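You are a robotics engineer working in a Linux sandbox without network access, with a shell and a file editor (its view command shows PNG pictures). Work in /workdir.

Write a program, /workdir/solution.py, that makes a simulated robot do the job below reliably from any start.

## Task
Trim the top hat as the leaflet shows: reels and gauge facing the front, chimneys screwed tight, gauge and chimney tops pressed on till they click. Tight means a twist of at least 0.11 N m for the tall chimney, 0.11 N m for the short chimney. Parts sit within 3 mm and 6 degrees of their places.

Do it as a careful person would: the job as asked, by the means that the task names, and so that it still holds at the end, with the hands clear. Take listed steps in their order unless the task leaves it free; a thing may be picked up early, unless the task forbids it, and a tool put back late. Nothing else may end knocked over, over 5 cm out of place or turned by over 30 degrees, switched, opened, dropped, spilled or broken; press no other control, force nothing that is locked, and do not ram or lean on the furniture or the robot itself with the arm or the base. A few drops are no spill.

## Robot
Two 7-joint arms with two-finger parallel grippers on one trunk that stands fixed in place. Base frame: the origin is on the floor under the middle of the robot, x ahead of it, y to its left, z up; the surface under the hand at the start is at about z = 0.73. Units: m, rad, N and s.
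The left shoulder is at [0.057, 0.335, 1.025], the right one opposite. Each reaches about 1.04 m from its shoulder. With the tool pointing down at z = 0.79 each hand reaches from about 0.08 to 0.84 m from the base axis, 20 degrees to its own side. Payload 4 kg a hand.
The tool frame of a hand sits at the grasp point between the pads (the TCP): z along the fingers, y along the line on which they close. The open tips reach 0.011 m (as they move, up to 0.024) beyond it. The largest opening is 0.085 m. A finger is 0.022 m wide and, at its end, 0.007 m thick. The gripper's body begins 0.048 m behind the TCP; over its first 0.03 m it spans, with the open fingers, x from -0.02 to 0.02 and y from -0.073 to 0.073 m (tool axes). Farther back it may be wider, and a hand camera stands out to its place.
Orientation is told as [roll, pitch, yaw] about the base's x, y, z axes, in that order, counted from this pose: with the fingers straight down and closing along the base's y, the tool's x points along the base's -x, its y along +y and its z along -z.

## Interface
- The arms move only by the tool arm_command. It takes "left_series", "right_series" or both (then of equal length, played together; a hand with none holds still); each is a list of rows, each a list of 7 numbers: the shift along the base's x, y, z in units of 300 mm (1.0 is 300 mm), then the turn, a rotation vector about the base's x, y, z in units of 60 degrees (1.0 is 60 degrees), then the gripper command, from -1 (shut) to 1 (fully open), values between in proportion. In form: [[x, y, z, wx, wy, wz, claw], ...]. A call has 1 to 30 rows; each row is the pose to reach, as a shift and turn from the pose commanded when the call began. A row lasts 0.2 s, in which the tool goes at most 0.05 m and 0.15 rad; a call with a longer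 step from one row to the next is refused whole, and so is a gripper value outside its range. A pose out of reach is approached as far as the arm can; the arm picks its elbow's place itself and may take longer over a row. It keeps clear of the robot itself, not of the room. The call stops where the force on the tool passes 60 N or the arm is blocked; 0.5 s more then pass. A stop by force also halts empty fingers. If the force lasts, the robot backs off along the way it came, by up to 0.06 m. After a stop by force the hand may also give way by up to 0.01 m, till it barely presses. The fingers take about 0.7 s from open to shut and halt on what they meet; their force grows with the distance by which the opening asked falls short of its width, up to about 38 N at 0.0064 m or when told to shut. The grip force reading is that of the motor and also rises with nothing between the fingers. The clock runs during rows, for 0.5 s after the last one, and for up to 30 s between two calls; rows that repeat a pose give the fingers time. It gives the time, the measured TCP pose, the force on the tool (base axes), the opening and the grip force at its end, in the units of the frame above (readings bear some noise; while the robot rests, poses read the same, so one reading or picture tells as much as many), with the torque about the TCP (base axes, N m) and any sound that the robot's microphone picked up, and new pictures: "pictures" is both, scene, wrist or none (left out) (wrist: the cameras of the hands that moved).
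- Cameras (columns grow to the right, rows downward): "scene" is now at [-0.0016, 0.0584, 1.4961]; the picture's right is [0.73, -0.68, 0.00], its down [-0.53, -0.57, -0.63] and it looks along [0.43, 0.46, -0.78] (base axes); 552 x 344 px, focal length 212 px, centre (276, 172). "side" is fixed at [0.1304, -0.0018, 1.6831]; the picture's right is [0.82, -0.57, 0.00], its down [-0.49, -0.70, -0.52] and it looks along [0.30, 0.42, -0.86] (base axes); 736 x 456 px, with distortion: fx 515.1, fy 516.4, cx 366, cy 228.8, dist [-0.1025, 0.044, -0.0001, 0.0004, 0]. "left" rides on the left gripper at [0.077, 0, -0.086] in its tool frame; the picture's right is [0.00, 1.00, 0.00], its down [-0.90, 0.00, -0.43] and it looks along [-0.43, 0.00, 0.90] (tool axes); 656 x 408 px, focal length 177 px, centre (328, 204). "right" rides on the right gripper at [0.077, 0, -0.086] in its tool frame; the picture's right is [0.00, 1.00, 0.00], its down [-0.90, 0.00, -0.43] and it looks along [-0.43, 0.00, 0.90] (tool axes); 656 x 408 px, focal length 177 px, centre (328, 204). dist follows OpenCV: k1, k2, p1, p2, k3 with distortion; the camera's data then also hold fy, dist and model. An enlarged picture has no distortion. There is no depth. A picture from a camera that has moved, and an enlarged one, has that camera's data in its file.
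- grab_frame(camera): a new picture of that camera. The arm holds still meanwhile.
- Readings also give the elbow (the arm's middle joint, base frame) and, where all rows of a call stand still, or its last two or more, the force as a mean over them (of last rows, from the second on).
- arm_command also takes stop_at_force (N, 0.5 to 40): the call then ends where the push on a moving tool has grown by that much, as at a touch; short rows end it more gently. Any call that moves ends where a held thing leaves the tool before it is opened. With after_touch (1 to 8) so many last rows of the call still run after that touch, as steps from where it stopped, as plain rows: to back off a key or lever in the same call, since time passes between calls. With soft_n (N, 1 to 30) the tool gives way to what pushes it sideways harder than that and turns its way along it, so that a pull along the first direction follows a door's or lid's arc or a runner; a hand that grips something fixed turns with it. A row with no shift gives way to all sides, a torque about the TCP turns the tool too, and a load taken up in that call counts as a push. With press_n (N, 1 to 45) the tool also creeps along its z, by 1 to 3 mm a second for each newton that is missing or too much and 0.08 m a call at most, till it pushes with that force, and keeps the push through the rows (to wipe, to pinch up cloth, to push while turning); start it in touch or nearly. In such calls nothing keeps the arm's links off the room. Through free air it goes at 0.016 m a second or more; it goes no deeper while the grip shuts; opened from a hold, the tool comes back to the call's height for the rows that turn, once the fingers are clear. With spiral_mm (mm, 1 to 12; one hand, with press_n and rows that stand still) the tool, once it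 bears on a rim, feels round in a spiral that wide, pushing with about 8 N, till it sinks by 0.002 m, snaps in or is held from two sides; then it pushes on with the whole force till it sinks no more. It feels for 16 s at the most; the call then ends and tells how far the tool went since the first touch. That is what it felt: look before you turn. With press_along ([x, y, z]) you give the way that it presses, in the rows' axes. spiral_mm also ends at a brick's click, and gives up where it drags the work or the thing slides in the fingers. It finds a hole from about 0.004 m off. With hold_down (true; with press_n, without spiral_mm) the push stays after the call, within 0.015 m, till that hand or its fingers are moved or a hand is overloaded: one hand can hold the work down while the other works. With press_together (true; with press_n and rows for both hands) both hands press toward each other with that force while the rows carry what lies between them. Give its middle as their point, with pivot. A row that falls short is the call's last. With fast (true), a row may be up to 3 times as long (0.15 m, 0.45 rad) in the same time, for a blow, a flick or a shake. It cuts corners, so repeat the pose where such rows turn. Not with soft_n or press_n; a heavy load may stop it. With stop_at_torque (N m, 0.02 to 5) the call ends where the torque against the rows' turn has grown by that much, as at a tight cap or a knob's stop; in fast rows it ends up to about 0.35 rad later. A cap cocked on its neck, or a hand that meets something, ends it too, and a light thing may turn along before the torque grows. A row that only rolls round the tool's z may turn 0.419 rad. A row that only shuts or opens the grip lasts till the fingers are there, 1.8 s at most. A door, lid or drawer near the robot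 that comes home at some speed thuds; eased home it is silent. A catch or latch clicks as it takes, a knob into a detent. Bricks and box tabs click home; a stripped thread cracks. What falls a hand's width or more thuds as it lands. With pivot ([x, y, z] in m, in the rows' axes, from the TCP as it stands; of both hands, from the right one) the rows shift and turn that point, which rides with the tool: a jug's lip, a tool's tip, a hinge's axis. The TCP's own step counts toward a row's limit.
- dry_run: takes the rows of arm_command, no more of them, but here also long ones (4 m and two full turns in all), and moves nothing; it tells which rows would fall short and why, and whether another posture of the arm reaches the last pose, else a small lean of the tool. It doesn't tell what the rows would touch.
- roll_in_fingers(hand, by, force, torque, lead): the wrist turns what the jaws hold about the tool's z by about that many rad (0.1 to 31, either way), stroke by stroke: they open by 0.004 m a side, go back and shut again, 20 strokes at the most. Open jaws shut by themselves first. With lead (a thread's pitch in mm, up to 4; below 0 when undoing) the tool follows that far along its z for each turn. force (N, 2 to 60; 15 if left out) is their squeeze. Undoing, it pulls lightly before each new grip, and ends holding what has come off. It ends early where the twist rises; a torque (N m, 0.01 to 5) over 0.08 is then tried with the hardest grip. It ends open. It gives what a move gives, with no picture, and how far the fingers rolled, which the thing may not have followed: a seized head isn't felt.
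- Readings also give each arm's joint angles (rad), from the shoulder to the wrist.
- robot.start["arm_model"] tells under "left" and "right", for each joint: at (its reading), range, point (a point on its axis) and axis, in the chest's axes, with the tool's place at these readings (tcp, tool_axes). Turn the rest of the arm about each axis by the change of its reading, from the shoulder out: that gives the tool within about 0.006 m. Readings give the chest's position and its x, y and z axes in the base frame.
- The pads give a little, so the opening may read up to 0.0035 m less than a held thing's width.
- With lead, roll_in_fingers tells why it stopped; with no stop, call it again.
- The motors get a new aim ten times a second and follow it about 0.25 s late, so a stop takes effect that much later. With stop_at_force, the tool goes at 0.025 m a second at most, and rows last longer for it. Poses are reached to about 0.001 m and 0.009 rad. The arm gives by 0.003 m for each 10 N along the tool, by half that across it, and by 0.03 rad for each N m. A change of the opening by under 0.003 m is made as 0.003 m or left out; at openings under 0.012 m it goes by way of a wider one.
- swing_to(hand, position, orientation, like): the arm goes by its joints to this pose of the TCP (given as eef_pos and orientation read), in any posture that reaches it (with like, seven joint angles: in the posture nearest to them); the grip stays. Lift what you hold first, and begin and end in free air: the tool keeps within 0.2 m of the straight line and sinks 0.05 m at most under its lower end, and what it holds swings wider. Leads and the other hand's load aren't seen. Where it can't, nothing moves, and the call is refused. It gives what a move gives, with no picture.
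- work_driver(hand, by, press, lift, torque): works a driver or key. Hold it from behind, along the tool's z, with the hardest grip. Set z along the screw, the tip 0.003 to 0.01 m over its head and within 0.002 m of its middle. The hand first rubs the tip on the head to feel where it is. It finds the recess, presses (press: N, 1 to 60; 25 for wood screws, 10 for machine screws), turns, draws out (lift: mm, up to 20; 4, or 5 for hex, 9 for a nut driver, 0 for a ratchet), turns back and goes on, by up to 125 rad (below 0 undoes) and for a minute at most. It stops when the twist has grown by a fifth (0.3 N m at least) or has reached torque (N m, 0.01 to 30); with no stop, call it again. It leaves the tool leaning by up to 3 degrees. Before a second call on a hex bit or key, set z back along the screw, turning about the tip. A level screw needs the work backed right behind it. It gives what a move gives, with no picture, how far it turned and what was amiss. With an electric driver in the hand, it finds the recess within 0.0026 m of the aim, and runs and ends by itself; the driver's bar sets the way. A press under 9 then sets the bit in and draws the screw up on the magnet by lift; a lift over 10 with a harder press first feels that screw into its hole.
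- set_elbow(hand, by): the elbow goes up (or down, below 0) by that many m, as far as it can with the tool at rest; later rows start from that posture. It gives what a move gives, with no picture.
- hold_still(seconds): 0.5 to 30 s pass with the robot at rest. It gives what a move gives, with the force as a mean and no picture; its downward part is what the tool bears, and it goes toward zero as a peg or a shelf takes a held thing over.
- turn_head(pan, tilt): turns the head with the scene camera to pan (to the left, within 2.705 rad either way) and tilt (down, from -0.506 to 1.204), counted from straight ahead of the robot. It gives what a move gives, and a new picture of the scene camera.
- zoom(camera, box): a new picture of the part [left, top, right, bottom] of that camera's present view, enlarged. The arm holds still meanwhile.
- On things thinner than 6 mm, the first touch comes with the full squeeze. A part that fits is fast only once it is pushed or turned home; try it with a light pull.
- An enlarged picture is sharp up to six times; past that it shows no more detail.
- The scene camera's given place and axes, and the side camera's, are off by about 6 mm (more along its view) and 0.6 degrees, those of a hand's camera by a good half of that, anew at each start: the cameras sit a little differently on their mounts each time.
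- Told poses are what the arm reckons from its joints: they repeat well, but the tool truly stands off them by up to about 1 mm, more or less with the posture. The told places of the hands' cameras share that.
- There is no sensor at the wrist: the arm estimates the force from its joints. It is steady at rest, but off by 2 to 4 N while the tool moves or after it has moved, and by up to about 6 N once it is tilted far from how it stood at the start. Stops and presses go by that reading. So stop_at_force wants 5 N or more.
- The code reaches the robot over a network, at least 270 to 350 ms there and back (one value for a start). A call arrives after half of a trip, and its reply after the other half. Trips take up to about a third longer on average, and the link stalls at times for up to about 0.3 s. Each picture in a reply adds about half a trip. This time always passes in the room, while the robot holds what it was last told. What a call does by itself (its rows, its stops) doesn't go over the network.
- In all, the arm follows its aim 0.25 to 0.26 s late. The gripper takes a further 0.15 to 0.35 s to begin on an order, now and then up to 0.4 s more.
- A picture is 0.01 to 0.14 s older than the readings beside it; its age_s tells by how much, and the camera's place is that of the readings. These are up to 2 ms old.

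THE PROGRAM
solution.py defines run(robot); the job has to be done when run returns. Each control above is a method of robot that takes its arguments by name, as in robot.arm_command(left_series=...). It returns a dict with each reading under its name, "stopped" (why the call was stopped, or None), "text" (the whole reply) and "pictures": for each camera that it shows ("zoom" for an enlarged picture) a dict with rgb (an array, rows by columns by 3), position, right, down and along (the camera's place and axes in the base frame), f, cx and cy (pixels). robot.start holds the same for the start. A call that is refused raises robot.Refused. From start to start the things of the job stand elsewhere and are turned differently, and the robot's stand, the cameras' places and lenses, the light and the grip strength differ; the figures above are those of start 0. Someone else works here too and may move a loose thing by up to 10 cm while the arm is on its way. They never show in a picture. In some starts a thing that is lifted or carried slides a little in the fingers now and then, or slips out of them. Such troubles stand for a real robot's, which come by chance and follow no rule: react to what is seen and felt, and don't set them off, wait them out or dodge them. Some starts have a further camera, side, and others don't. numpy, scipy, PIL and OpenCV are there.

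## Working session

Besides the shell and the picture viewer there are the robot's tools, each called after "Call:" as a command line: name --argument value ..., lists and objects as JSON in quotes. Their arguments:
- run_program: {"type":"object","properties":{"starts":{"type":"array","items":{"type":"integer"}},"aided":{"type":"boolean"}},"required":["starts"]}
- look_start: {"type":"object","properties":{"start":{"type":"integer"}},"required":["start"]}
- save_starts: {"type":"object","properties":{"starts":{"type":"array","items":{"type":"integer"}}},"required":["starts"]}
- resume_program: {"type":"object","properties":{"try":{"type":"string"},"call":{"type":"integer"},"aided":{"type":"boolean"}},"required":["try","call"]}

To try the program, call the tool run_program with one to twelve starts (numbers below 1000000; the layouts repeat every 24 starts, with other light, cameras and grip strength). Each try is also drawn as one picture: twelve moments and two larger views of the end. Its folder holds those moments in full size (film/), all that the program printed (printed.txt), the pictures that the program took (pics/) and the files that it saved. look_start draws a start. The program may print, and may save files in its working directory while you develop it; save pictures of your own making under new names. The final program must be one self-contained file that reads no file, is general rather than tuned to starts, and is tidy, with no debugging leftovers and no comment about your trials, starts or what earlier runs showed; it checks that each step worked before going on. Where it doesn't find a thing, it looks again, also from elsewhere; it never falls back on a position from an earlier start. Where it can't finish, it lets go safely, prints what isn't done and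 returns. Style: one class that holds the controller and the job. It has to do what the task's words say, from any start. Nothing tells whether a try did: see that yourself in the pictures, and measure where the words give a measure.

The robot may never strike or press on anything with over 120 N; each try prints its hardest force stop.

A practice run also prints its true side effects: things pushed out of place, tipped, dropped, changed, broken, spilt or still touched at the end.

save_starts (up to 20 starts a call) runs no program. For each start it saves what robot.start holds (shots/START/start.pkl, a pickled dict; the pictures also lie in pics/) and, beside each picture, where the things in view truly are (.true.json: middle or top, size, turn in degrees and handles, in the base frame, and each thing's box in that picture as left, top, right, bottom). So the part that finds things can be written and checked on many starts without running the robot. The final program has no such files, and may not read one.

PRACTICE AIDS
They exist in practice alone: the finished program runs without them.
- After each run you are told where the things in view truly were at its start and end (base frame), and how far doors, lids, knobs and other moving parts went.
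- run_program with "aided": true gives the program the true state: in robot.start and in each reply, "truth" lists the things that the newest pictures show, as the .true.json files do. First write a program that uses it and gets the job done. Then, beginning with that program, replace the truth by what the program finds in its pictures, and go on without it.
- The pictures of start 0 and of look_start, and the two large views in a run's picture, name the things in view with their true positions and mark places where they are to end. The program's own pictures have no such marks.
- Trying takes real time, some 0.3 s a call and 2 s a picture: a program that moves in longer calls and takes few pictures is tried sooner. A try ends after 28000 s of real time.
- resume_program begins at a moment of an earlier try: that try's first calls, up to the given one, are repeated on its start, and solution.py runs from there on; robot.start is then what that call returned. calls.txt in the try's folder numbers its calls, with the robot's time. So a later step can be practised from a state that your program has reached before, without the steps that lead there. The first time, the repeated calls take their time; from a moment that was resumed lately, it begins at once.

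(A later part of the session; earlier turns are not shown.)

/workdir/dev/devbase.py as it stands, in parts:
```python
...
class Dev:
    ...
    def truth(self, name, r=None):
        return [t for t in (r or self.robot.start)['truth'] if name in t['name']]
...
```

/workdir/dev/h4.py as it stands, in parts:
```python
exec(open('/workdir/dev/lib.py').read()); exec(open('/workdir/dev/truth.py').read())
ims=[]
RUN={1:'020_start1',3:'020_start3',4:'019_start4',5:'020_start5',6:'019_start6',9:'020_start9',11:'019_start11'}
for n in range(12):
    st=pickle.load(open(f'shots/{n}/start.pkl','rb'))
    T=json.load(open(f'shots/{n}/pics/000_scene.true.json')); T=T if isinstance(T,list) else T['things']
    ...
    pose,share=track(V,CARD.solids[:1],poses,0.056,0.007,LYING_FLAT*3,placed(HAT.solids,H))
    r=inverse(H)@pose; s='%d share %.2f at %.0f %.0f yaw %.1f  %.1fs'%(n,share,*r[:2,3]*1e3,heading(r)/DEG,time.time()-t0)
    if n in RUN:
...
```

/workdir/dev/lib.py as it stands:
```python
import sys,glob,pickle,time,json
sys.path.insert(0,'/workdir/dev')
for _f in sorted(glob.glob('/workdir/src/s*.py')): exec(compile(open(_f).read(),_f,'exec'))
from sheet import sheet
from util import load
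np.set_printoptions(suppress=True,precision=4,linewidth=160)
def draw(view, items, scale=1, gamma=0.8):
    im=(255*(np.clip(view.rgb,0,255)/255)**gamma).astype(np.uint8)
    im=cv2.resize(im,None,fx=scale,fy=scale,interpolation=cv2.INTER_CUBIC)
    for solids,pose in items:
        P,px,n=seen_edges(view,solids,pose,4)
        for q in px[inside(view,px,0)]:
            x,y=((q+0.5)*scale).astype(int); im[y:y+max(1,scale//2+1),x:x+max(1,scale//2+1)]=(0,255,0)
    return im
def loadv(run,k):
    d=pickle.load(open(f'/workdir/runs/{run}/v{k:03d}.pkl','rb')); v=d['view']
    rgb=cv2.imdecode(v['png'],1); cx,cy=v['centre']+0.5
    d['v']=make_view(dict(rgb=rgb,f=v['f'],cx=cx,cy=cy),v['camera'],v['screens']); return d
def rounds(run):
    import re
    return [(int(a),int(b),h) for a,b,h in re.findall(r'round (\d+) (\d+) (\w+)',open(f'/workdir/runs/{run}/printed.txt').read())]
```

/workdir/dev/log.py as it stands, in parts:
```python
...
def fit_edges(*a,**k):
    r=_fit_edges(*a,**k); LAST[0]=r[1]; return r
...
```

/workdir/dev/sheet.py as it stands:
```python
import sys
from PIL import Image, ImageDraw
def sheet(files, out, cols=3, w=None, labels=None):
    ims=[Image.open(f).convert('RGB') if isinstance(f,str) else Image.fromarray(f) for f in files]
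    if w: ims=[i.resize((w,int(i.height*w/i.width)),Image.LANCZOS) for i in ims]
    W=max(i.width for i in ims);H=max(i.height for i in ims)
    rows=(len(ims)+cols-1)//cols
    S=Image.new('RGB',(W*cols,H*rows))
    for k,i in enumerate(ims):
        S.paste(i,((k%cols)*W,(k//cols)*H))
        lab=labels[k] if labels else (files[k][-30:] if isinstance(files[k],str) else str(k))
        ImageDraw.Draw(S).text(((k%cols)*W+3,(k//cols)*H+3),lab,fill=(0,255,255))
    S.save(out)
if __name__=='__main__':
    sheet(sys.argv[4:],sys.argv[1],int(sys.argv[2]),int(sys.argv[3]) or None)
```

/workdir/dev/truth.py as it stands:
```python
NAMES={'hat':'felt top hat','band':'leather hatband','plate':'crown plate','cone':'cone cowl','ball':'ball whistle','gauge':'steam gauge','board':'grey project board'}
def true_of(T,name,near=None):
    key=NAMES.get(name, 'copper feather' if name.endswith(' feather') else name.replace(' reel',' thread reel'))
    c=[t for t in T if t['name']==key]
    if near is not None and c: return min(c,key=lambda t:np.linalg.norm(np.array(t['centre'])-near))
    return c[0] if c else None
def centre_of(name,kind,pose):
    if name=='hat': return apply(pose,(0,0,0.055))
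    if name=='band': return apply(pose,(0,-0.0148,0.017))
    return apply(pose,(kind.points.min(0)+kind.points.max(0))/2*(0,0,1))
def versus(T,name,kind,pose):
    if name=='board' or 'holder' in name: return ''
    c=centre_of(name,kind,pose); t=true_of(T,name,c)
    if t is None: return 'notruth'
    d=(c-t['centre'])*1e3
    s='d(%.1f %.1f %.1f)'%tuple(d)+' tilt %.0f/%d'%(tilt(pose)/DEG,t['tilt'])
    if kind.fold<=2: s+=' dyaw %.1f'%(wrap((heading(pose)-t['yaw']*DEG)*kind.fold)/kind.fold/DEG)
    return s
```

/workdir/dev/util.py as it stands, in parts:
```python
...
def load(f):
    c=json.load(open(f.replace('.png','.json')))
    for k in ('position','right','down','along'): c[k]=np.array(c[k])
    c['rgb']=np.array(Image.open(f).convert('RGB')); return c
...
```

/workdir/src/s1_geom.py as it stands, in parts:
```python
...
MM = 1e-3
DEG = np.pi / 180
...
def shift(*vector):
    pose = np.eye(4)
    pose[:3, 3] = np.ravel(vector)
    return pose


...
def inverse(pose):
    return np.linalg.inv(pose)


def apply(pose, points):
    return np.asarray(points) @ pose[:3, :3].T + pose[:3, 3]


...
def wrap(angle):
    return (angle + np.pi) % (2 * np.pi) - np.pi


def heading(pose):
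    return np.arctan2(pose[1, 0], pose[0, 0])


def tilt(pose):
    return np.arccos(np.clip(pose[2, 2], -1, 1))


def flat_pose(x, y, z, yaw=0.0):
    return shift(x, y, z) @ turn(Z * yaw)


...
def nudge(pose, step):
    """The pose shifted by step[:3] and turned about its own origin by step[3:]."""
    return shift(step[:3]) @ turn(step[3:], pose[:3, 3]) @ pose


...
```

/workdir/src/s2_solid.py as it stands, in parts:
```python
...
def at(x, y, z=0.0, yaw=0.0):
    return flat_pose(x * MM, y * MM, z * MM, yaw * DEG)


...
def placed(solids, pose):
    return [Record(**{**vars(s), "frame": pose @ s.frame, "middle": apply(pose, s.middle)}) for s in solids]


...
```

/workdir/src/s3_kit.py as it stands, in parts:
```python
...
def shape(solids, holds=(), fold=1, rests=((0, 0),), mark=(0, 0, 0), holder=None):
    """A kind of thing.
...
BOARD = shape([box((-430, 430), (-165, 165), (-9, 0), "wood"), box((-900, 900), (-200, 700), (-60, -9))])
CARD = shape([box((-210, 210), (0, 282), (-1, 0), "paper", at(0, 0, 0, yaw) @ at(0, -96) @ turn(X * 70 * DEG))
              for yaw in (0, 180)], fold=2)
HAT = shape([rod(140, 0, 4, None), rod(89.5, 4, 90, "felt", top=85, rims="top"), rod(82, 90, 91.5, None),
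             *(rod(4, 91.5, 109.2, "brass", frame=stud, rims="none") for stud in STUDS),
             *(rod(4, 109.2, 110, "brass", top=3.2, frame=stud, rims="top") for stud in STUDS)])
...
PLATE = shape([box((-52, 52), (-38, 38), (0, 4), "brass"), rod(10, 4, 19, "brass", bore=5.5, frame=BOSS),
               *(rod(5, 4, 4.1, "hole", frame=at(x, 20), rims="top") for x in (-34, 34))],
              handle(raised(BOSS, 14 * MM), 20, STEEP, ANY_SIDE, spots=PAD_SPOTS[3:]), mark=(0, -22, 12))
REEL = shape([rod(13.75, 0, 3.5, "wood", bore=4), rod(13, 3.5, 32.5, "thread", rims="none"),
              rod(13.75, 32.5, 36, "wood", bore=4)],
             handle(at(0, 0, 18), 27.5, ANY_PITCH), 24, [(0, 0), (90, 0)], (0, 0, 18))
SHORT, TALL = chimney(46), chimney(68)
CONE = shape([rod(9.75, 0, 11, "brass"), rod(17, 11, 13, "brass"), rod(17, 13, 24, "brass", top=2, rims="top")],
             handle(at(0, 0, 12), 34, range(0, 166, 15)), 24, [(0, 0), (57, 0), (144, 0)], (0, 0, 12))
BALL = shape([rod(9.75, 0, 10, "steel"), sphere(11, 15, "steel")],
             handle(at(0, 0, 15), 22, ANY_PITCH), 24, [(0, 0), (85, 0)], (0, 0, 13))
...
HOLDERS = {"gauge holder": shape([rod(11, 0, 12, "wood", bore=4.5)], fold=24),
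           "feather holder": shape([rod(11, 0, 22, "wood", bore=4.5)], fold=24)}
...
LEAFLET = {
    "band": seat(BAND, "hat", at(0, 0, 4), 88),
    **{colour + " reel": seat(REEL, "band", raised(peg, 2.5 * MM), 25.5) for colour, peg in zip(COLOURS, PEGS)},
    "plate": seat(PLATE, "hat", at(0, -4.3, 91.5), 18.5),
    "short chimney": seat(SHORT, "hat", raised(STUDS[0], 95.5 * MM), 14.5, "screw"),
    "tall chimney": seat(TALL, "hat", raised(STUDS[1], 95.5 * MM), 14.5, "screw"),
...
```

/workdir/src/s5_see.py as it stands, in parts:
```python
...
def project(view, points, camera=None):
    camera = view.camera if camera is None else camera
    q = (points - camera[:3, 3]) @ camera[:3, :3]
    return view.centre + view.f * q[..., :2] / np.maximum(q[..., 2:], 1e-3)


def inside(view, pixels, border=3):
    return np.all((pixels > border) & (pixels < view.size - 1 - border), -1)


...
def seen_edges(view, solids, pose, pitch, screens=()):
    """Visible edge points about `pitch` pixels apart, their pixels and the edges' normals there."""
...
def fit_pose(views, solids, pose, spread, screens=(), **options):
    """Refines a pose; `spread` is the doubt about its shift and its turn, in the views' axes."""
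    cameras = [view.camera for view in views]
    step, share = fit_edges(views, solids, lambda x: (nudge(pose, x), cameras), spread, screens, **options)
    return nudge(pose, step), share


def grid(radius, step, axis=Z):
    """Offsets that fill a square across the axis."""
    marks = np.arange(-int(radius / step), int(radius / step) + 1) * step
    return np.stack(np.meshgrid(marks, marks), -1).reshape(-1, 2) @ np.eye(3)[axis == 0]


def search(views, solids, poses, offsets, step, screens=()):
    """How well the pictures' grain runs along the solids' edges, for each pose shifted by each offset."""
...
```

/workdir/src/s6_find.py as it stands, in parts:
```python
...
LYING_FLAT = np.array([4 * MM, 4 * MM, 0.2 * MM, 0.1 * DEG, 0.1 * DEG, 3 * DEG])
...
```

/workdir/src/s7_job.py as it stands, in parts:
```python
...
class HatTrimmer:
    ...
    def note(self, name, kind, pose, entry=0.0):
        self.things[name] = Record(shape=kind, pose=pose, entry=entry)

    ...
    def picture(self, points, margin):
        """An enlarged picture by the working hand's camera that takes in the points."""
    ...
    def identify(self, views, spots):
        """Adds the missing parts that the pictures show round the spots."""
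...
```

View /workdir/dev/a.png

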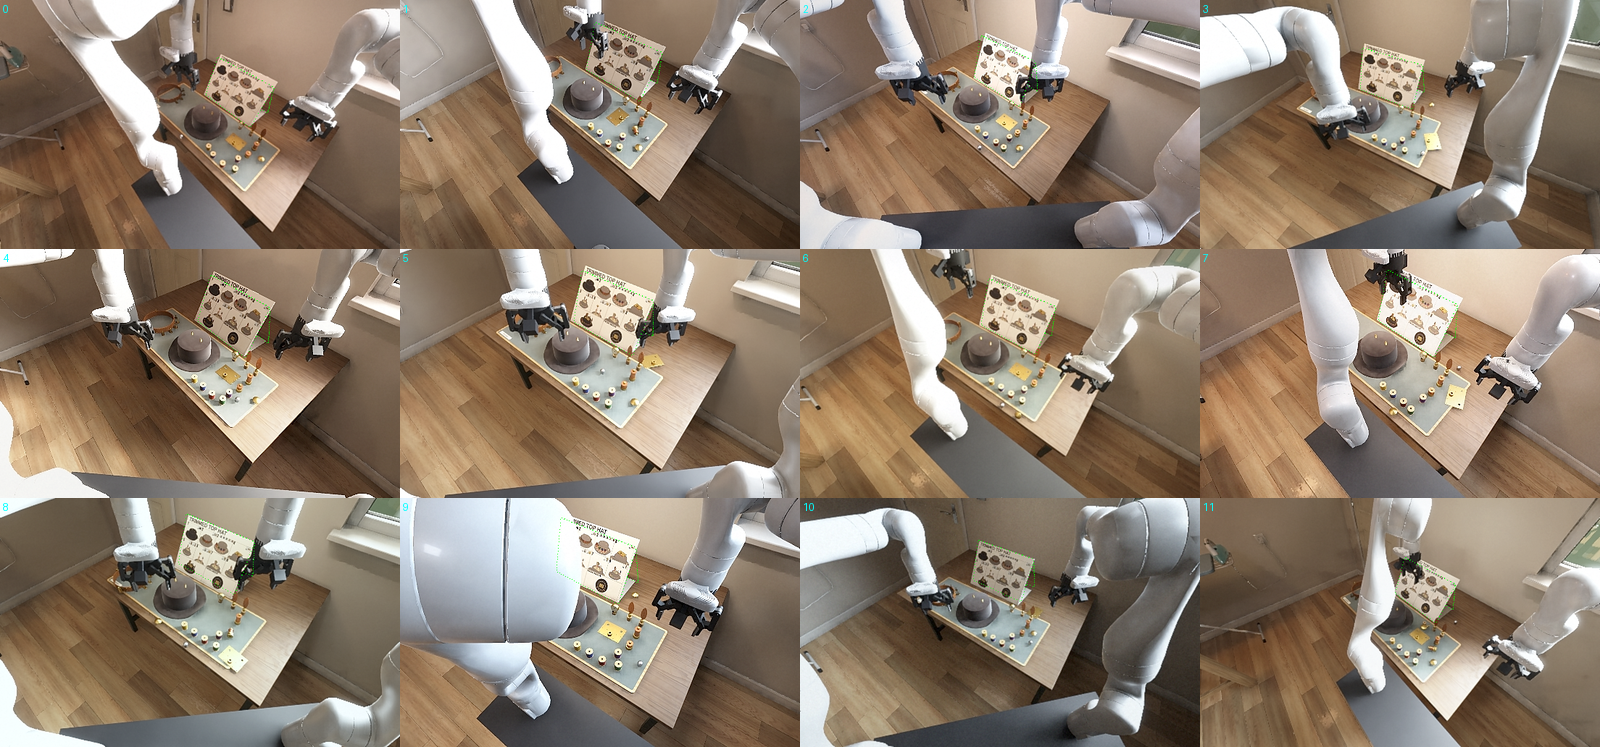

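```bash
cd /workdir; cat > dev/h3.py <<'EOF'
exec(open('/workdir/dev/lib.py').read()); exec(open('/workdir/dev/truth.py').read())
RUN={1:'020_start1',3:'020_start3',4:'019_start4',5:'020_start5',6:'019_start6',9:'020_start9',11:'019_start11'}
CARDAT={1:(-8,281),3:(14,290),4:(-23,291),5:(13,282),6:(11,281),9:(-56,291),11:(10,279)}
OLD=[[(110, -110), (330, -90), (280, 130)], [(-300, 0)], [(-120, -130), (0, 0)], [(430, 200), (470, 0)], [(-330, 170), (-450, -80)]]
class R: pass
verbose='-v' in sys.argv
def kname(kind): return ([k for k,v in LEAFLET.items() if v.shape is kind]+[k for k,v in HOLDERS.items() if v is kind])[0].replace('red ','')[:7]
_ps=part_sightings
def part_sightings(views,kinds,spot,*a):
    out=_ps(views,kinds,spot,*a)
    if verbose: print('   spot',np.round(apply(inverse(H1),spot)*1e3),a[0],[(kname(o[1]),round(float(o[0]),2)) for o in out])
    return out
_th=thread_hue
def thread_hue(*a):
    h=_th(*a); HU.append(round(h/DEG%360)); return h
for n in [int(a) for a in sys.argv[1:] if a.isdigit()]:
    run=RUN[n]; r=R(); r.start=pickle.load(open(f'shots/{n}/start.pkl','rb')); b=HatTrimmer(r); RR=rounds(run); HU=[]
    d=loadv(run,RR[0][0]); H1=d['things']['board'][0]; T=loadv(run,RR[-1][1])['allT']
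    b.note('hat',HAT,H1); b.note('board',BOARD,H1); b.note('card',CARD,H1@at(*CARDAT[n],-9)); t0=time.time(); shares={}
    _note=b.note
    allV=[]
    for k,((a,z,hand),spots) in enumerate(zip(RR,OLD)):
        V=[loadv(run,i)['v'] for i in range(a,z+1)]; allV+=V
        b.identify(V,apply(H1,np.array([(x,y,0) for x,y in spots])*MM))
        if all(name in b.things for name in LEAFLET): break
    print('==',n,'rounds',k+1,'%.0fs'%(time.time()-t0),'missing',[m for m in LEAFLET if m not in b.things],'hues',sorted(HU),'holders',sum('holder' in k for k in b.things))
    for k,v in b.things.items():
        if k in LEAFLET:
            c=centre_of(k,v.shape,v.pose); t=true_of(T,k,c); bad=np.linalg.norm(c-t['centre'])>0.0025 or abs(tilt(v.pose)/DEG-t['tilt'])>4 or (v.shape.fold<=2 and abs(wrap((heading(v.pose)-t['yaw']*DEG)*v.shape.fold))>6*DEG and t['tilt']<20)
            if bad or verbose: print('    ',k,versus(T,k,v.shape,v.pose),'share %.2f'%getattr(v,'share',0))
    if verbose: sheet([draw(v,[(t.shape.solids,t.pose) for t in b.things.values()]) for v in allV[:6]],'dev/a.png',3,520)
EOF
export OMP_NUM_THREADS=1; python3 dev/h3.py 1 3 4 5 > /tmp/o1 & python3 dev/h3.py 6 9 11 > /tmp/o2; wait; cat /tmp/o1 /tmp/o2
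```

```text
== 1 rounds 3 36s missing [] hues [44, 233, 233, 352, 352] holders 3
     ball d(112.9 218.6 0.1) tilt 0/0 share 0.00
     red reel d(74.4 -29.0 0.1) tilt 0/0 share 0.00
     yellow reel d(60.4 -156.0 0.1) tilt 0/0 share 0.00
     purple reel d(-59.9 95.6 0.1) tilt 0/0 share 0.00
     cone d(-86.5 762.4 2.4) tilt 57/0 share 0.00
     short chimney d(-162.3 665.6 1.4) tilt 89/91 share 0.00
     green reel d(-5.6 179.3 0.1) tilt 0/0 share 0.00
== 3 rounds 2 23s missing [] hues [12, 19, 40, 49, 85] holders 3
     right feather d(-1.9 -0.2 -0.1) tilt 0/0 dyaw -15.6 share 0.00
     cone d(12.9 198.4 8.9) tilt 0/0 share 0.00
     ball d(309.0 18.0 -1.1) tilt 85/0 share 0.00
     yellow reel d(-41.8 -207.6 -0.1) tilt 0/0 share 0.00
     red reel d(24.4 -55.7 -0.1) tilt 0/0 share 0.00
     blue reel d(-82.8 -90.1 -0.1) tilt 0/0 share 0.00
     purple reel d(-24.7 52.0 -0.1) tilt 0/0 share 0.00
     green reel d(124.5 128.0 -0.1) tilt 0/0 share 0.00
== 4 rounds 2 31s missing [] hues [11, 15, 15, 47, 236] holders 3
     plate d(2.6 -0.0 0.4) tilt 0/0 dyaw 0.6 share 0.00
     gauge d(3.3 0.0 -0.1) tilt 0/0 dyaw 0.1 share 0.00
     right feather d(7.1 -2.9 -0.1) tilt 0/0 dyaw -0.1 share 0.00
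     tall chimney d(3.9 -0.5 -0.1) tilt 0/0 share 0.00
     ball d(258.2 7.7 -0.1) tilt 0/0 share 0.00
     left feather d(6.4 -0.9 -0.1) tilt 0/0 dyaw -13.4 share 0.00
     purple reel d(-12.2 77.6 -0.1) tilt 0/0 share 0.00
     red reel d(14.5 -77.3 -0.1) tilt 0/0 share 0.00
     blue reel d(1.5 2.8 -0.1) tilt 0/0 share 0.00
     yellow reel d(-69.5 -162.3 -0.1) tilt 0/0 share 0.00
     band d(-0.0 2.8 0.0) tilt 0/0 dyaw -0.1 share 0.00
== 5 rounds 2 22s missing [] hues [7, 40, 49, 96, 360] holders 3
     left feather d(-0.2 0.6 -0.1) tilt 0/0 dyaw -12.3 share 0.00
     plate d(6.0 -5.2 -6.3) tilt 3/5 dyaw 0.8 share 0.00
     ball d(40.5 -258.8 -9.0) tilt 0/0 share 0.00
     yellow reel d(-42.0 -208.8 -0.1) tilt 0/0 share 0.00
     blue reel d(-83.8 -88.8 -0.1) tilt 0/0 share 0.00
     green reel d(124.0 128.7 -0.1) tilt 0/0 share 0.00
== 6 rounds 2 23s missing [] hues [12, 12, 17, 17, 283] holders 3
     ball d(307.8 86.3 9.1) tilt 0/0 share 0.00
     yellow reel d(-1.6 -120.4 0.1) tilt 0/0 share 0.00
     green reel d(-6.6 59.6 0.1) tilt 0/0 share 0.00
     red reel d(59.0 -35.8 0.1) tilt 0/0 share 0.00
== 9 rounds 2 22s missing [] hues [15, 53, 87, 264, 351] holders 3
     yellow reel d(119.8 -174.2 -0.0) tilt 0/0 share 0.00
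== 11 rounds 2 31s missing [] hues [7, 7, 52, 52, 355] holders 2
     short chimney d(0.4 -0.2 -3.2) tilt 91/91 share 0.00
     gauge d(2.0 -0.5 -2.3) tilt 91/90 dyaw -7.5 share 0.00
     ball d(-484.7 104.1 -1.2) tilt 84/0 share 0.00
     blue reel d(59.7 -94.5 -0.1) tilt 0/0 share 0.00
     yellow reel d(1.0 2.7 -0.1) tilt 0/0 share 0.00
     green reel d(-6.0 182.7 -0.1) tilt 0/0 share 0.00
     purple reel d(-61.4 34.8 -0.1) tilt 0/0 share 0.00
```

```bash
cd /workdir; OMP_NUM_THREADS=1 python3 dev/h3.py 4 -v | cut -c1-150
```

```text
   spot [226.   3.   0.] False [('plate', 0.62), ('ball', 0.37), ('reel', 0.22)]
   spot [314.  51.   0.] False [('ball', 0.22), ('reel', 0.22), ('tall ch', 0.22)]
   spot [178. 119.   0.] False [('gauge', 0.71), ('cone', 0.29), ('ball', 0.5)]
   spot [313. -17.   0.] False [('ball', 0.26), ('short c', 0.58), ('reel', 0.3)]
   spot [305. 116.   0.] False [('right f', 0.46), ('ball', 0.3), ('cone', 0.17)]
   spot [350. -59.   0.] False [('ball', 0.23), ('reel', 0.23), ('tall ch', 0.21)]
   spot [249. 116.   0.] False [('right f', 0.48), ('ball', 0.43), ('cone', 0.23)]
   spot [ 256. -135.   -0.] False [('ball', 0.21), ('reel', 0.63), ('cone', 0.31)]
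   spot [249. 139.   0.] False [('right f', 0.49), ('ball', 0.43), ('cone', 0.23)]
   spot [314. 141.   0.] False [('right f', 0.51), ('ball', 0.3), ('reel', 0.22)]
   spot [307. -67.   0.] False [('reel', 0.64), ('ball', 0.26), ('cone', 0.29)]
   spot [ 302. -129.   -0.] False [('ball', 0.27), ('cone', 0.19), ('reel', 0.27)]
   spot [410.  -5.   0.] False [('reel', 0.28), ('cone', 0.24), ('ball', 0.33)]
   spot [ 316. -115.   -0.] False [('reel', 0.6), ('ball', 0.36), ('tall ch', 0.37)]
   spot [401.  14.   0.] False [('cone', 0.54), ('ball', 0.33), ('reel', 0.23)]
   spot [291. 102.   0.] False [('ball', 0.18)]
   spot [296. -84.  -0.] False [('reel', 0.24), ('ball', 0.25), ('cone', 0.2)]
   spot [ 192. -136.   -0.] False [('cone', 0.3), ('ball', 0.23), ('reel', 0.55)]
   spot [325.  68.   0.] False [('tall ch', 0.51), ('reel', 0.37), ('ball', 0.31)]
   spot [306. 167.  -9.] False [('right f', 0.36), ('ball', 0.41)]
   spot [314.  51.   0.] True [('cone', 0.19), ('cone', 0.23), ('ball', 0.3)]
   spot [305. 116.   0.] True [('cone', 0.29), ('cone', 0.18), ('ball', 0.21)]
   spot [350. -59.   0.] True [('cone', 0.2), ('ball', 0.23), ('cone', 0.19)]
   spot [249. 116.   0.] True [('cone', 0.31), ('ball', 0.33), ('cone', 0.2)]
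   spot [249. 139.   0.] True [('cone', 0.3), ('cone', 0.32), ('ball', 0.33)]
   spot [314. 141.   0.] True [('cone', 0.29), ('ball', 0.24), ('cone', 0.26)]
   spot [ 302. -129.   -0.] True [('cone', 0.25), ('cone', 0.3), ('right f', 0.26)]
   spot [410.  -5.   0.] True [('cone', 0.22), ('cone', 0.24), ('ball', 0.21)]
   spot [401.  14.   0.] True [('cone', 0.26), ('cone', 0.3), ('reel', 0.19)]
   spot [291. 102.   0.] True [('cone', 0.18), ('right f', 0.19), ('ball', 0.19)]
   spot [296. -84.  -0.] True [('ball', 0.3), ('reel', 0.21), ('cone', 0.3)]
   spot [325.  68.   0.] True [('cone', 0.29), ('cone', 0.3), ('ball', 0.26)]
   spot [306. 167.  -9.] True [('right f', 0.27), ('ball', 0.28), ('cone', 0.29)]
== 4 rounds 2 35s missing [] hues [11, 15, 15, 47, 236] holders 3
     plate d(2.6 -0.0 0.4) tilt 0/0 dyaw 0.6 share 0.00
     gauge d(3.3 0.0 -0.1) tilt 0/0 dyaw 0.1 share 0.00
     short chimney d(1.1 0.2 -0.1) tilt 0/0 share 0.00
     cone d(1.1 -1.4 -0.1) tilt 0/0 share 0.00
     right feather d(7.1 -2.9 -0.1) tilt 0/0 dyaw -0.1 share 0.00
     tall chimney d(3.9 -0.5 -0.1) tilt 0/0 share 0.00
     ball d(258.2 7.7 -0.1) tilt 0/0 share 0.00
     left feather d(6.4 -0.9 -0.1) tilt 0/0 dyaw -13.4 share 0.00
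     purple reel d(-12.2 77.6 -0.1) tilt 0/0 share 0.00
     red reel d(14.5 -77.3 -0.1) tilt 0/0 share 0.00
     green reel d(1.7 0.4 -0.1) tilt 0/0 share 0.00
     blue reel d(1.5 2.8 -0.1) tilt 0/0 share 0.00
     yellow reel d(-69.5 -162.3 -0.1) tilt 0/0 share 0.00
     band d(-0.0 2.8 0.0) tilt 0/0 dyaw -0.1 share 0.00
```

View /workdir/dev/a.png

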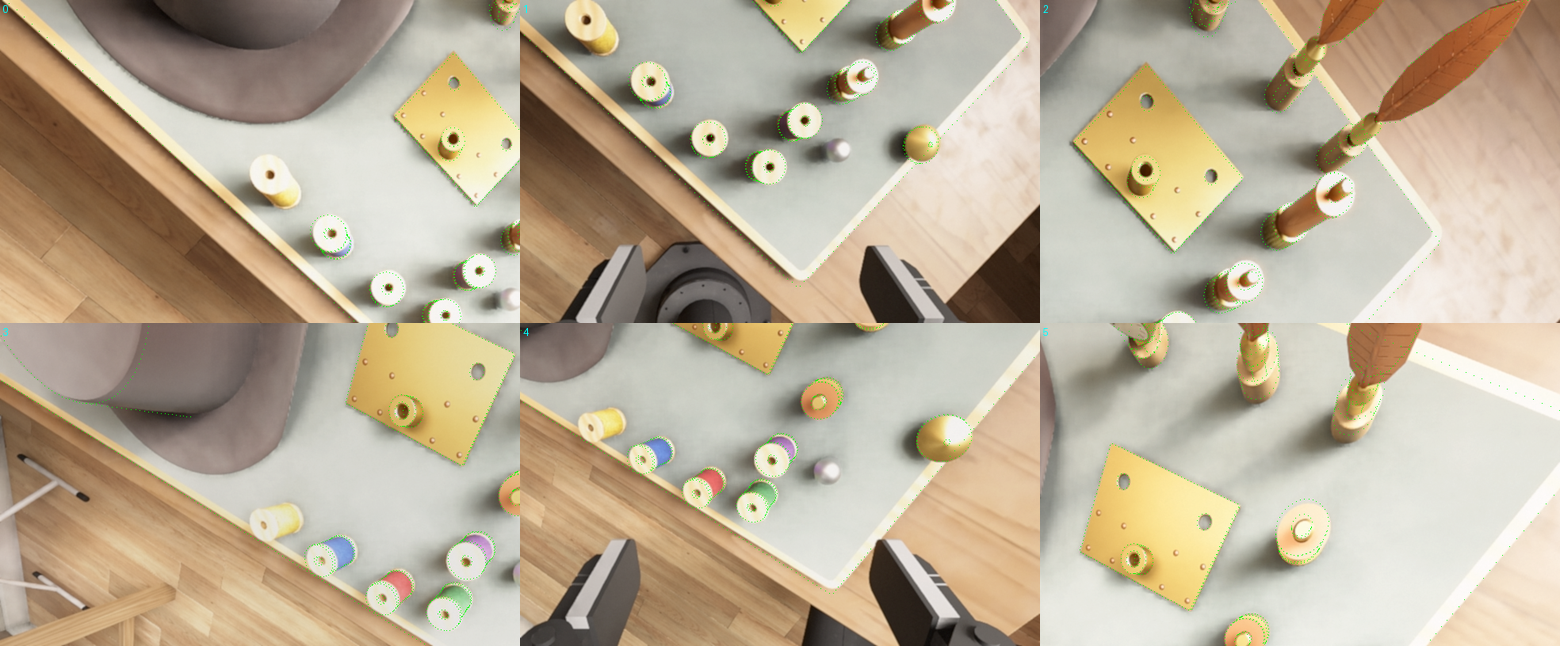

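```bash
cd /workdir; cat > dev/h5.py <<'EOF'
exec(open('/workdir/dev/lib.py').read()); exec(open('/workdir/dev/truth.py').read())
RUN={1:'020_start1',3:'020_start3',4:'019_start4',5:'020_start5',6:'019_start6',9:'020_start9',11:'019_start11'}
def true_things(T):
    out=[]
    for t in T:
        nm=[k for k in LEAFLET if true_of([t],k)]
        if nm and t['tilt']<1:
            k=LEAFLET[nm[0]].shape; p=flat_pose(*t['centre'][:2],t['foot_top_z'][0],t['yaw']*DEG)
            out.append((nm[0],k,p@at(0,14.8) if nm[0]=='band' else p))
    return out
if __name__=='__main__':
  for n,run in RUN.items():
    RR=rounds(run); T=loadv(run,RR[-1][1])['allT']; st=pickle.load(open(f'shots/{n}/start.pkl','rb'))
    TT=true_things(T); solids=[s for nm,k,p in TT if k in(REEL,PLATE,SHORT,TALL) for s in placed(k.solids,p)]
    D=[loadv(run,i) for a,z,h in RR[:1]+RR[3:4] for i in range(a,z+1)]; D=[d for d in D if d['hand']==D[0]['hand']]
    D=[d for d in D if inside(d['v'],seen_edges(d['v'],solids,np.eye(4),4)[1],45).sum()>80]
    m=D[0]['mount']
    x,sh=fit_edges([d['v'] for d in D],solids,lambda x:(shift(x[6:]),[d['tool']@nudge(m,x[:6]) for d in D]),[4*MM]*3+[.5*DEG]*3+[.7*MM]*3,reaches=(9,6,4,2.5,1.5,1.5,1.5))
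    print(n,D[0]['hand'],len(D),'share %.2f'%sh,'mount err',np.round(x[:3]*1e3,1),np.round(x[3:6]/DEG,2),'world',np.round(x[6:]*1e3,1))
EOF
OMP_NUM_THREADS=1 python3 dev/h5.py; cat > /tmp/a.py <<'EOF'
exec(open('/workdir/dev/lib.py').read())
ims=[]
for run,ks in (('019_start4',(5,6,7)),('019_start4',(2,3,4)),('020_start3',(5,6,7))):
    d2=loadv(run,8 if run[-1]=='4' else 14); 
    for k in ks:
        d=loadv(run,k); m=loadv(run,8 if d['hand']=='right' else 14)['mount']; d['v'].camera=d['tool']@m
        ims.append(draw(d['v'],[(HAT.solids,d2['things']['hat'][0])]))
sheet(ims,'dev/a.png',3,520)
EOF
python3 /tmp/a.py
```

```text
Traceback (most recent call last):
  File "/workdir/dev/h5.py", line 14, in <module>
    TT=true_things(T); solids=[s for nm,k,p in TT if k in(REEL,PLATE,SHORT,TALL) for s in placed(k.solids,p)]
                                                     ^^^^^^^^^^^^^^^^^^^^^^^^^^^
ValueError: The truth value of an array with more than one element is ambiguous. Use a.any() or a.all()
```

View /workdir/dev/a.png

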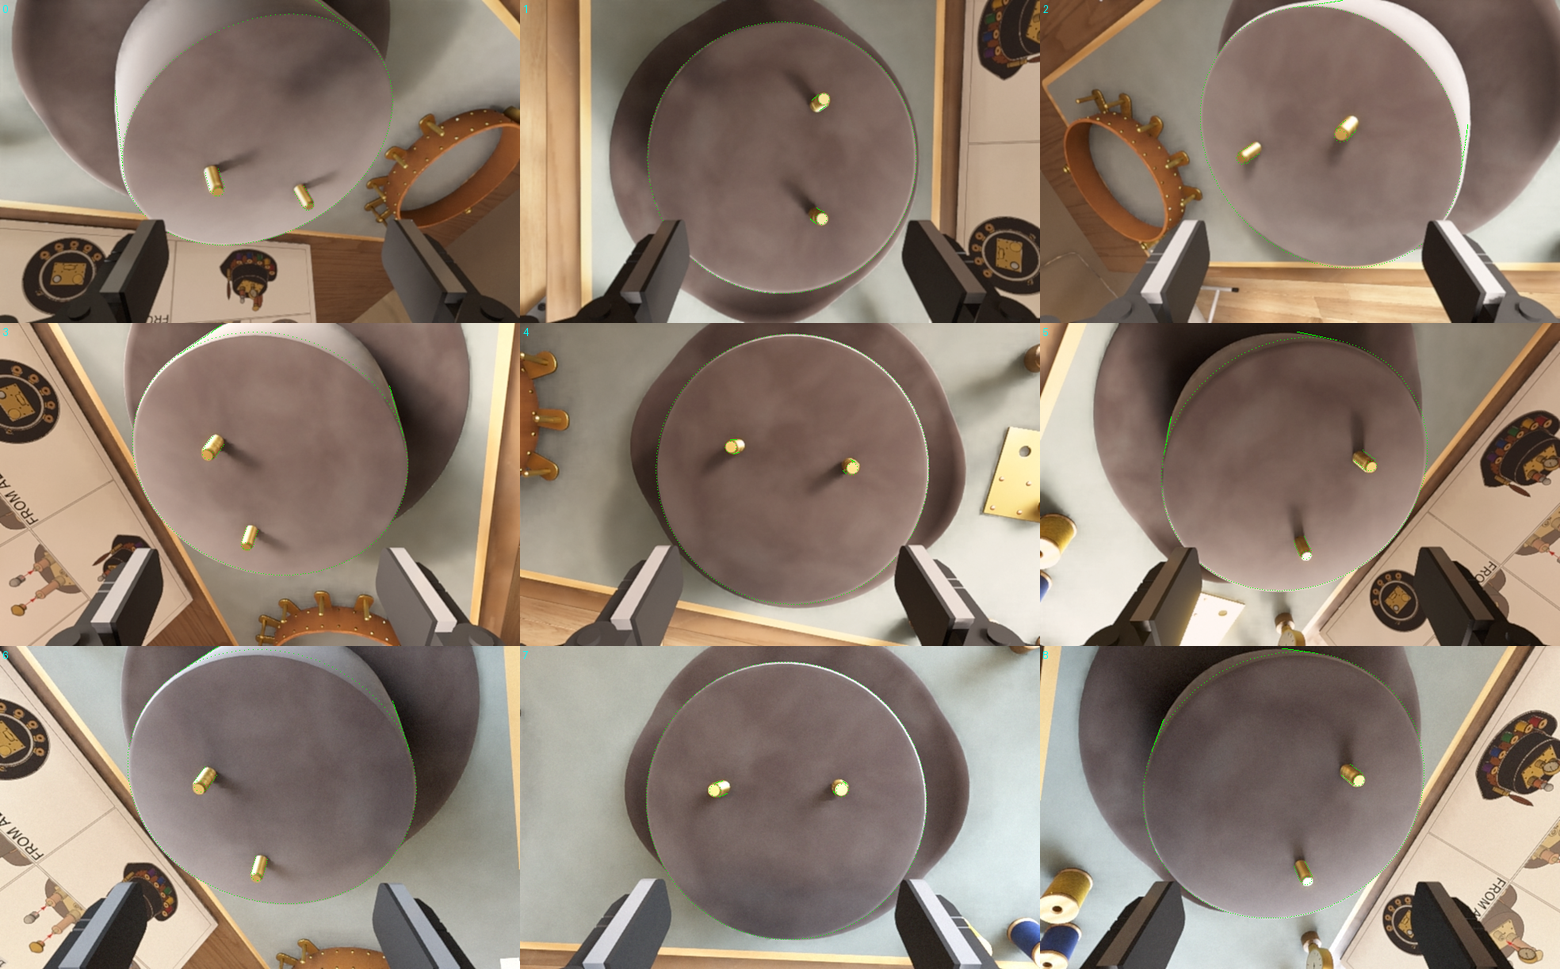

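```bash
cd /workdir; sed -i 's/if k in(REEL,PLATE,SHORT,TALL)/if any(k is q for q in(REEL,PLATE,SHORT,TALL))/' dev/h5.py; OMP_NUM_THREADS=1 python3 dev/h5.py
```

```text
1 left 8 share 0.67 mount err [ 0.4 -0.2  0.5] [-0.08 -0.    0.29] world [ 0.   0.3 -0.3]
3 right 9 share 0.62 mount err [ 2.1 -1.2 -0.6] [-0.04 -0.16 -0.14] world [0.3 0.2 0.3]
4 right 8 share 0.62 mount err [-0.6 -0.3  1.7] [ 0.01 -0.33  0.29] world [0.1 1.  0.7]
5 right 7 share 0.64 mount err [ 1.2 -2.   0.6] [-0.34 -0.08  0.18] world [ 0.3 -0.   0.8]
6 left 8 share 0.69 mount err [-0.3  0.9  1.5] [ 0.21 -0.02  0.03] world [-0.1  0.8 -0.8]
9 left 7 share 0.74 mount err [1.3 0.3 0.5] [ 0.13 -0.18 -0.02] world [0.1 0.5 0.1]
11 left 8 share 0.70 mount err [-0.3  0.   0.1] [ 0.16  0.3  -0.2 ] world [-0.3  0.1 -0.8]
```

```bash
cd /workdir; cat > dev/h6.py <<'EOF'
exec(open('/workdir/dev/h5.py').read().split("if __name__")[0])
OPP=np.array([[1,1,1],[1,-1,0],[1,1,-2]],np.float32); OPP/=np.linalg.norm(OPP,axis=1,keepdims=True)
def variant(k1,k2,cb,nz,floor=2e-5,off=30):
    global make_view
    def make_view(picture,camera,screens=()):
        rgb=picture['rgb']; L=np.log(rgb.astype(np.float32)+off)@(OPP*np.float32([[1],[k1],[k2]])).T
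        smooth=np.dstack([cv2.GaussianBlur(L[...,0],(0,0),0.9),cv2.GaussianBlur(L[...,1:],(0,0),cb)])
        gx, gy = (cv2.Sobel(smooth, cv2.CV_32F, *order, scale=1 / 8) for order in ((1, 0), (0, 1)))
        xx, yy, xy = (np.sum(product, 2) for product in (gx * gx, gy * gy, gx * gy))
        noise = max(float(np.percentile(xx + yy, 40)), floor)*nz
        gradient = np.dstack([xx - yy, 2 * xy, xx + yy])
        return Record(rgb=rgb, camera=camera, f=picture["f"], centre=np.array([picture["cx"], picture["cy"]]) - 0.5,
                  size=np.array(rgb.shape[1::-1]), screens=screens, gradient=gradient, noise=noise, smaller={},
                  grain=gradient[..., :2] / (gradient[..., 2:] + 12 * noise))
for v in [(1,1,.9,1),(1,1,.9,.3),(3,2,1.3,1),(3,2,1.3,.3),(5,3,1.6,.3)]:
  variant(*v); res={}; noise=[]; false={}
  for n,run in RUN.items():
    RR=rounds(run); T=loadv(run,RR[-1][1])['allT']; TT=true_things(T)
    V=[loadv(run,i)['v'] for a,z,h in RR[:1] for i in range(a,z+1)]; noise.append(np.median([x.noise for x in V]))
    hat=placed(HAT.solids,loadv(run,RR[0][0])['things']['hat'][0])
    for nm,k,p in TT:
        if nm=='band': continue
        W=[w for w in V if inside(w,project(w,apply(p,k.mark)),30)]
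        if not W: continue
        scr=hat+[s for a,b,c in TT if c is not p for s in placed(b.solids,c)]
        solids=k.solids+(HOLDERS[k.holder].solids if k.holder else [])
        q,sh=fit_pose(W,solids,p,LYING_FLAT,scr); res.setdefault('reel' if k is REEL else nm,[]).append(sh)
        if k is BALL: res.setdefault('ballS',[]).append(search(W,solids,[p],grid(.004,.002),.002,scr).max())
    H=loadv(run,RR[0][0])['things']['hat'][0]; rng=np.random.default_rng(n)
    for i in range(25):
        spot=apply(H,np.array([rng.uniform(.15,.47),rng.uniform(-.2,.25),0]))
        if min(np.linalg.norm((spot-p[:3,3])[:2])-.04*(k is PLATE) for a,k,p in TT)<.04: continue
        W=[w for w in V if inside(w,project(w,spot),30)]
        if not W: continue
        scr=hat+[s for a,b,c in TT for s in placed(b.solids,c)]; o=grid(.014,.002)
        for nm,k in (('ball',BALL),('cone',CONE)):
            sc=search(W,k.solids,[shift(spot)],o,.002,scr)[0]
            false.setdefault(nm,[]).append(fit_pose(W,k.solids,shift(spot+o[sc.argmax()]),LYING_FLAT,scr)[1]); false.setdefault(nm+'S',[]).append(sc.max())
  print(v,np.round(np.array(noise)*1e5,1))
  print('   true',{k:np.round(np.sort(x)[[0,1,len(x)//2]],2).tolist() for k,x in res.items()})
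  print('   false',{k:np.round(np.sort(x)[[-1,-2,-5,len(x)//2]],2).tolist() for k,x in false.items()},flush=True)
EOF
OMP_NUM_THREADS=1 python3 dev/h6.py
```

```text
(1, 1, 0.9, 1) [14.4  9.2  7.8 14.9 13.5  7.4  8.9]
   true {'reel': [0.51, 0.55, 0.63], 'right feather': [0.23, 0.41, 0.67], 'plate': [0.57, 0.61, 0.74], 'tall chimney': [0.47, 0.6, 0.7], 'cone': [0.52, 0.54, 0.62], 'ball': [0.0, 0.31, 0.43], 'ballS': [0.18, 0.21, 0.25], 'gauge': [0.58, 0.64, 0.64], 'short chimney': [0.56, 0.62, 0.69]}
   false {'ball': [0.51, 0.4, 0.29, 0.08], 'ballS': [0.32, 0.3, 0.26, 0.08], 'cone': [0.46, 0.37, 0.26, 0.11], 'coneS': [0.4, 0.32, 0.28, 0.08]}
(1, 1, 0.9, 0.3) [4.3 2.8 2.3 4.5 4.  2.2 2.7]
   true {'reel': [0.53, 0.57, 0.65], 'right feather': [0.25, 0.42, 0.69], 'plate': [0.62, 0.63, 0.76], 'tall chimney': [0.46, 0.61, 0.72], 'cone': [0.54, 0.55, 0.65], 'ball': [0.0, 0.34, 0.49], 'ballS': [0.2, 0.23, 0.29], 'gauge': [0.59, 0.66, 0.66], 'short chimney': [0.58, 0.65, 0.72]}
   false {'ball': [0.43, 0.39, 0.3, 0.13], 'ballS': [0.35, 0.3, 0.28, 0.1], 'cone': [0.49, 0.47, 0.3, 0.15], 'coneS': [0.42, 0.35, 0.31, 0.11]}
(3, 2, 1.3, 1) [18.7 11.9 10.7 19.1 18.4  9.9 12.4]
   true {'reel': [0.52, 0.54, 0.64], 'right feather': [0.22, 0.41, 0.69], 'plate': [0.59, 0.62, 0.74], 'tall chimney': [0.43, 0.6, 0.7], 'cone': [0.54, 0.55, 0.63], 'ball': [0.0, 0.3, 0.4], 'ballS': [0.18, 0.2, 0.27], 'gauge': [0.59, 0.65, 0.65], 'short chimney': [0.57, 0.62, 0.69]}
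   false {'ball': [0.41, 0.32, 0.25, 0.07], 'ballS': [0.3, 0.3, 0.27, 0.08], 'cone': [0.47, 0.34, 0.25, 0.1], 'coneS': [0.39, 0.34, 0.28, 0.08]}
(3, 2, 1.3, 0.3) [5.6 3.6 3.2 5.7 5.5 3.  3.7]
   true {'reel': [0.53, 0.56, 0.66], 'right feather': [0.23, 0.42, 0.7], 'plate': [0.62, 0.63, 0.75], 'tall chimney': [0.44, 0.61, 0.71], 'cone': [0.56, 0.56, 0.65], 'ball': [0.0, 0.34, 0.47], 'ballS': [0.22, 0.23, 0.3], 'gauge': [0.6, 0.67, 0.67], 'short chimney': [0.59, 0.64, 0.71]}
   false {'ball': [0.42, 0.37, 0.29, 0.1], 'ballS': [0.34, 0.31, 0.3, 0.1], 'cone': [0.49, 0.49, 0.29, 0.13], 'coneS': [0.42, 0.37, 0.3, 0.11]}
(5, 3, 1.6, 0.3) [6.9 4.4 4.3 6.9 6.8 3.9 4.9]
   true {'reel': [0.49, 0.52, 0.63], 'right feather': [0.21, 0.42, 0.7], 'plate': [0.62, 0.63, 0.74], 'tall chimney': [0.4, 0.6, 0.7], 'cone': [0.55, 0.56, 0.65], 'ball': [0.0, 0.34, 0.45], 'ballS': [0.22, 0.23, 0.32], 'gauge': [0.59, 0.66, 0.66], 'short chimney': [0.58, 0.62, 0.69]}
   false {'ball': [0.46, 0.36, 0.29, 0.1], 'ballS': [0.34, 0.33, 0.3, 0.1], 'cone': [0.49, 0.44, 0.28, 0.14], 'coneS': [0.41, 0.36, 0.3, 0.11]}
```

```bash
cd /workdir; cat > dev/h7.py <<'EOF'
exec(open('/workdir/dev/h5.py').read().split("if __name__")[0])
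def crop(v,pt,half,items,size=200):
    c=project(v,pt); r=half*v.f/np.linalg.norm(pt-v.camera[:3,3])*1.15; k=size/2/r
    im=cv2.warpAffine(v.rgb,np.array([[k,0,size/2-k*c[0]],[0,k,size/2-k*c[1]]]),(size,size),flags=cv2.INTER_CUBIC)
    for solids,pose in items:
        for q in seen_edges(v,solids,pose,3)[1]:
            x,y=((q-c)*k+size/2).round().astype(int)
            if 0<=x<size and 0<=y<size: im[y,x]=(255,0,0)
    return im
if __name__=='__main__':
  ims=[]; name=sys.argv[1]; half=float(sys.argv[2])
  for n,run in RUN.items():
    RR=rounds(run); T=loadv(run,RR[-1][1])['allT']; TT=true_things(T)
    V=[loadv(run,i)['v'] for a,z,h in RR for i in range(a,z+1)]
    for nm,k,p in TT:
        if nm==name:
            pt=apply(p,k.mark); W=[w for w in V if inside(w,project(w,pt),30)]
            W=sorted({w.camera[:3,3].round(2).tobytes():w for w in sorted(W,key=lambda w:w.f)}.values(),key=lambda w:-w.f/np.linalg.norm(pt-w.camera[:3,3]))[:4]
            ims+=[crop(w,pt,half,[(k.solids,fit_pose([w],k.solids,p,LYING_FLAT/3)[0])]) for w in W]
  sheet(ims[:24],'dev/a.png',8)
EOF
OMP_NUM_THREADS=1 python3 dev/h7.py ball 0.022
```

```text
(no output)
```

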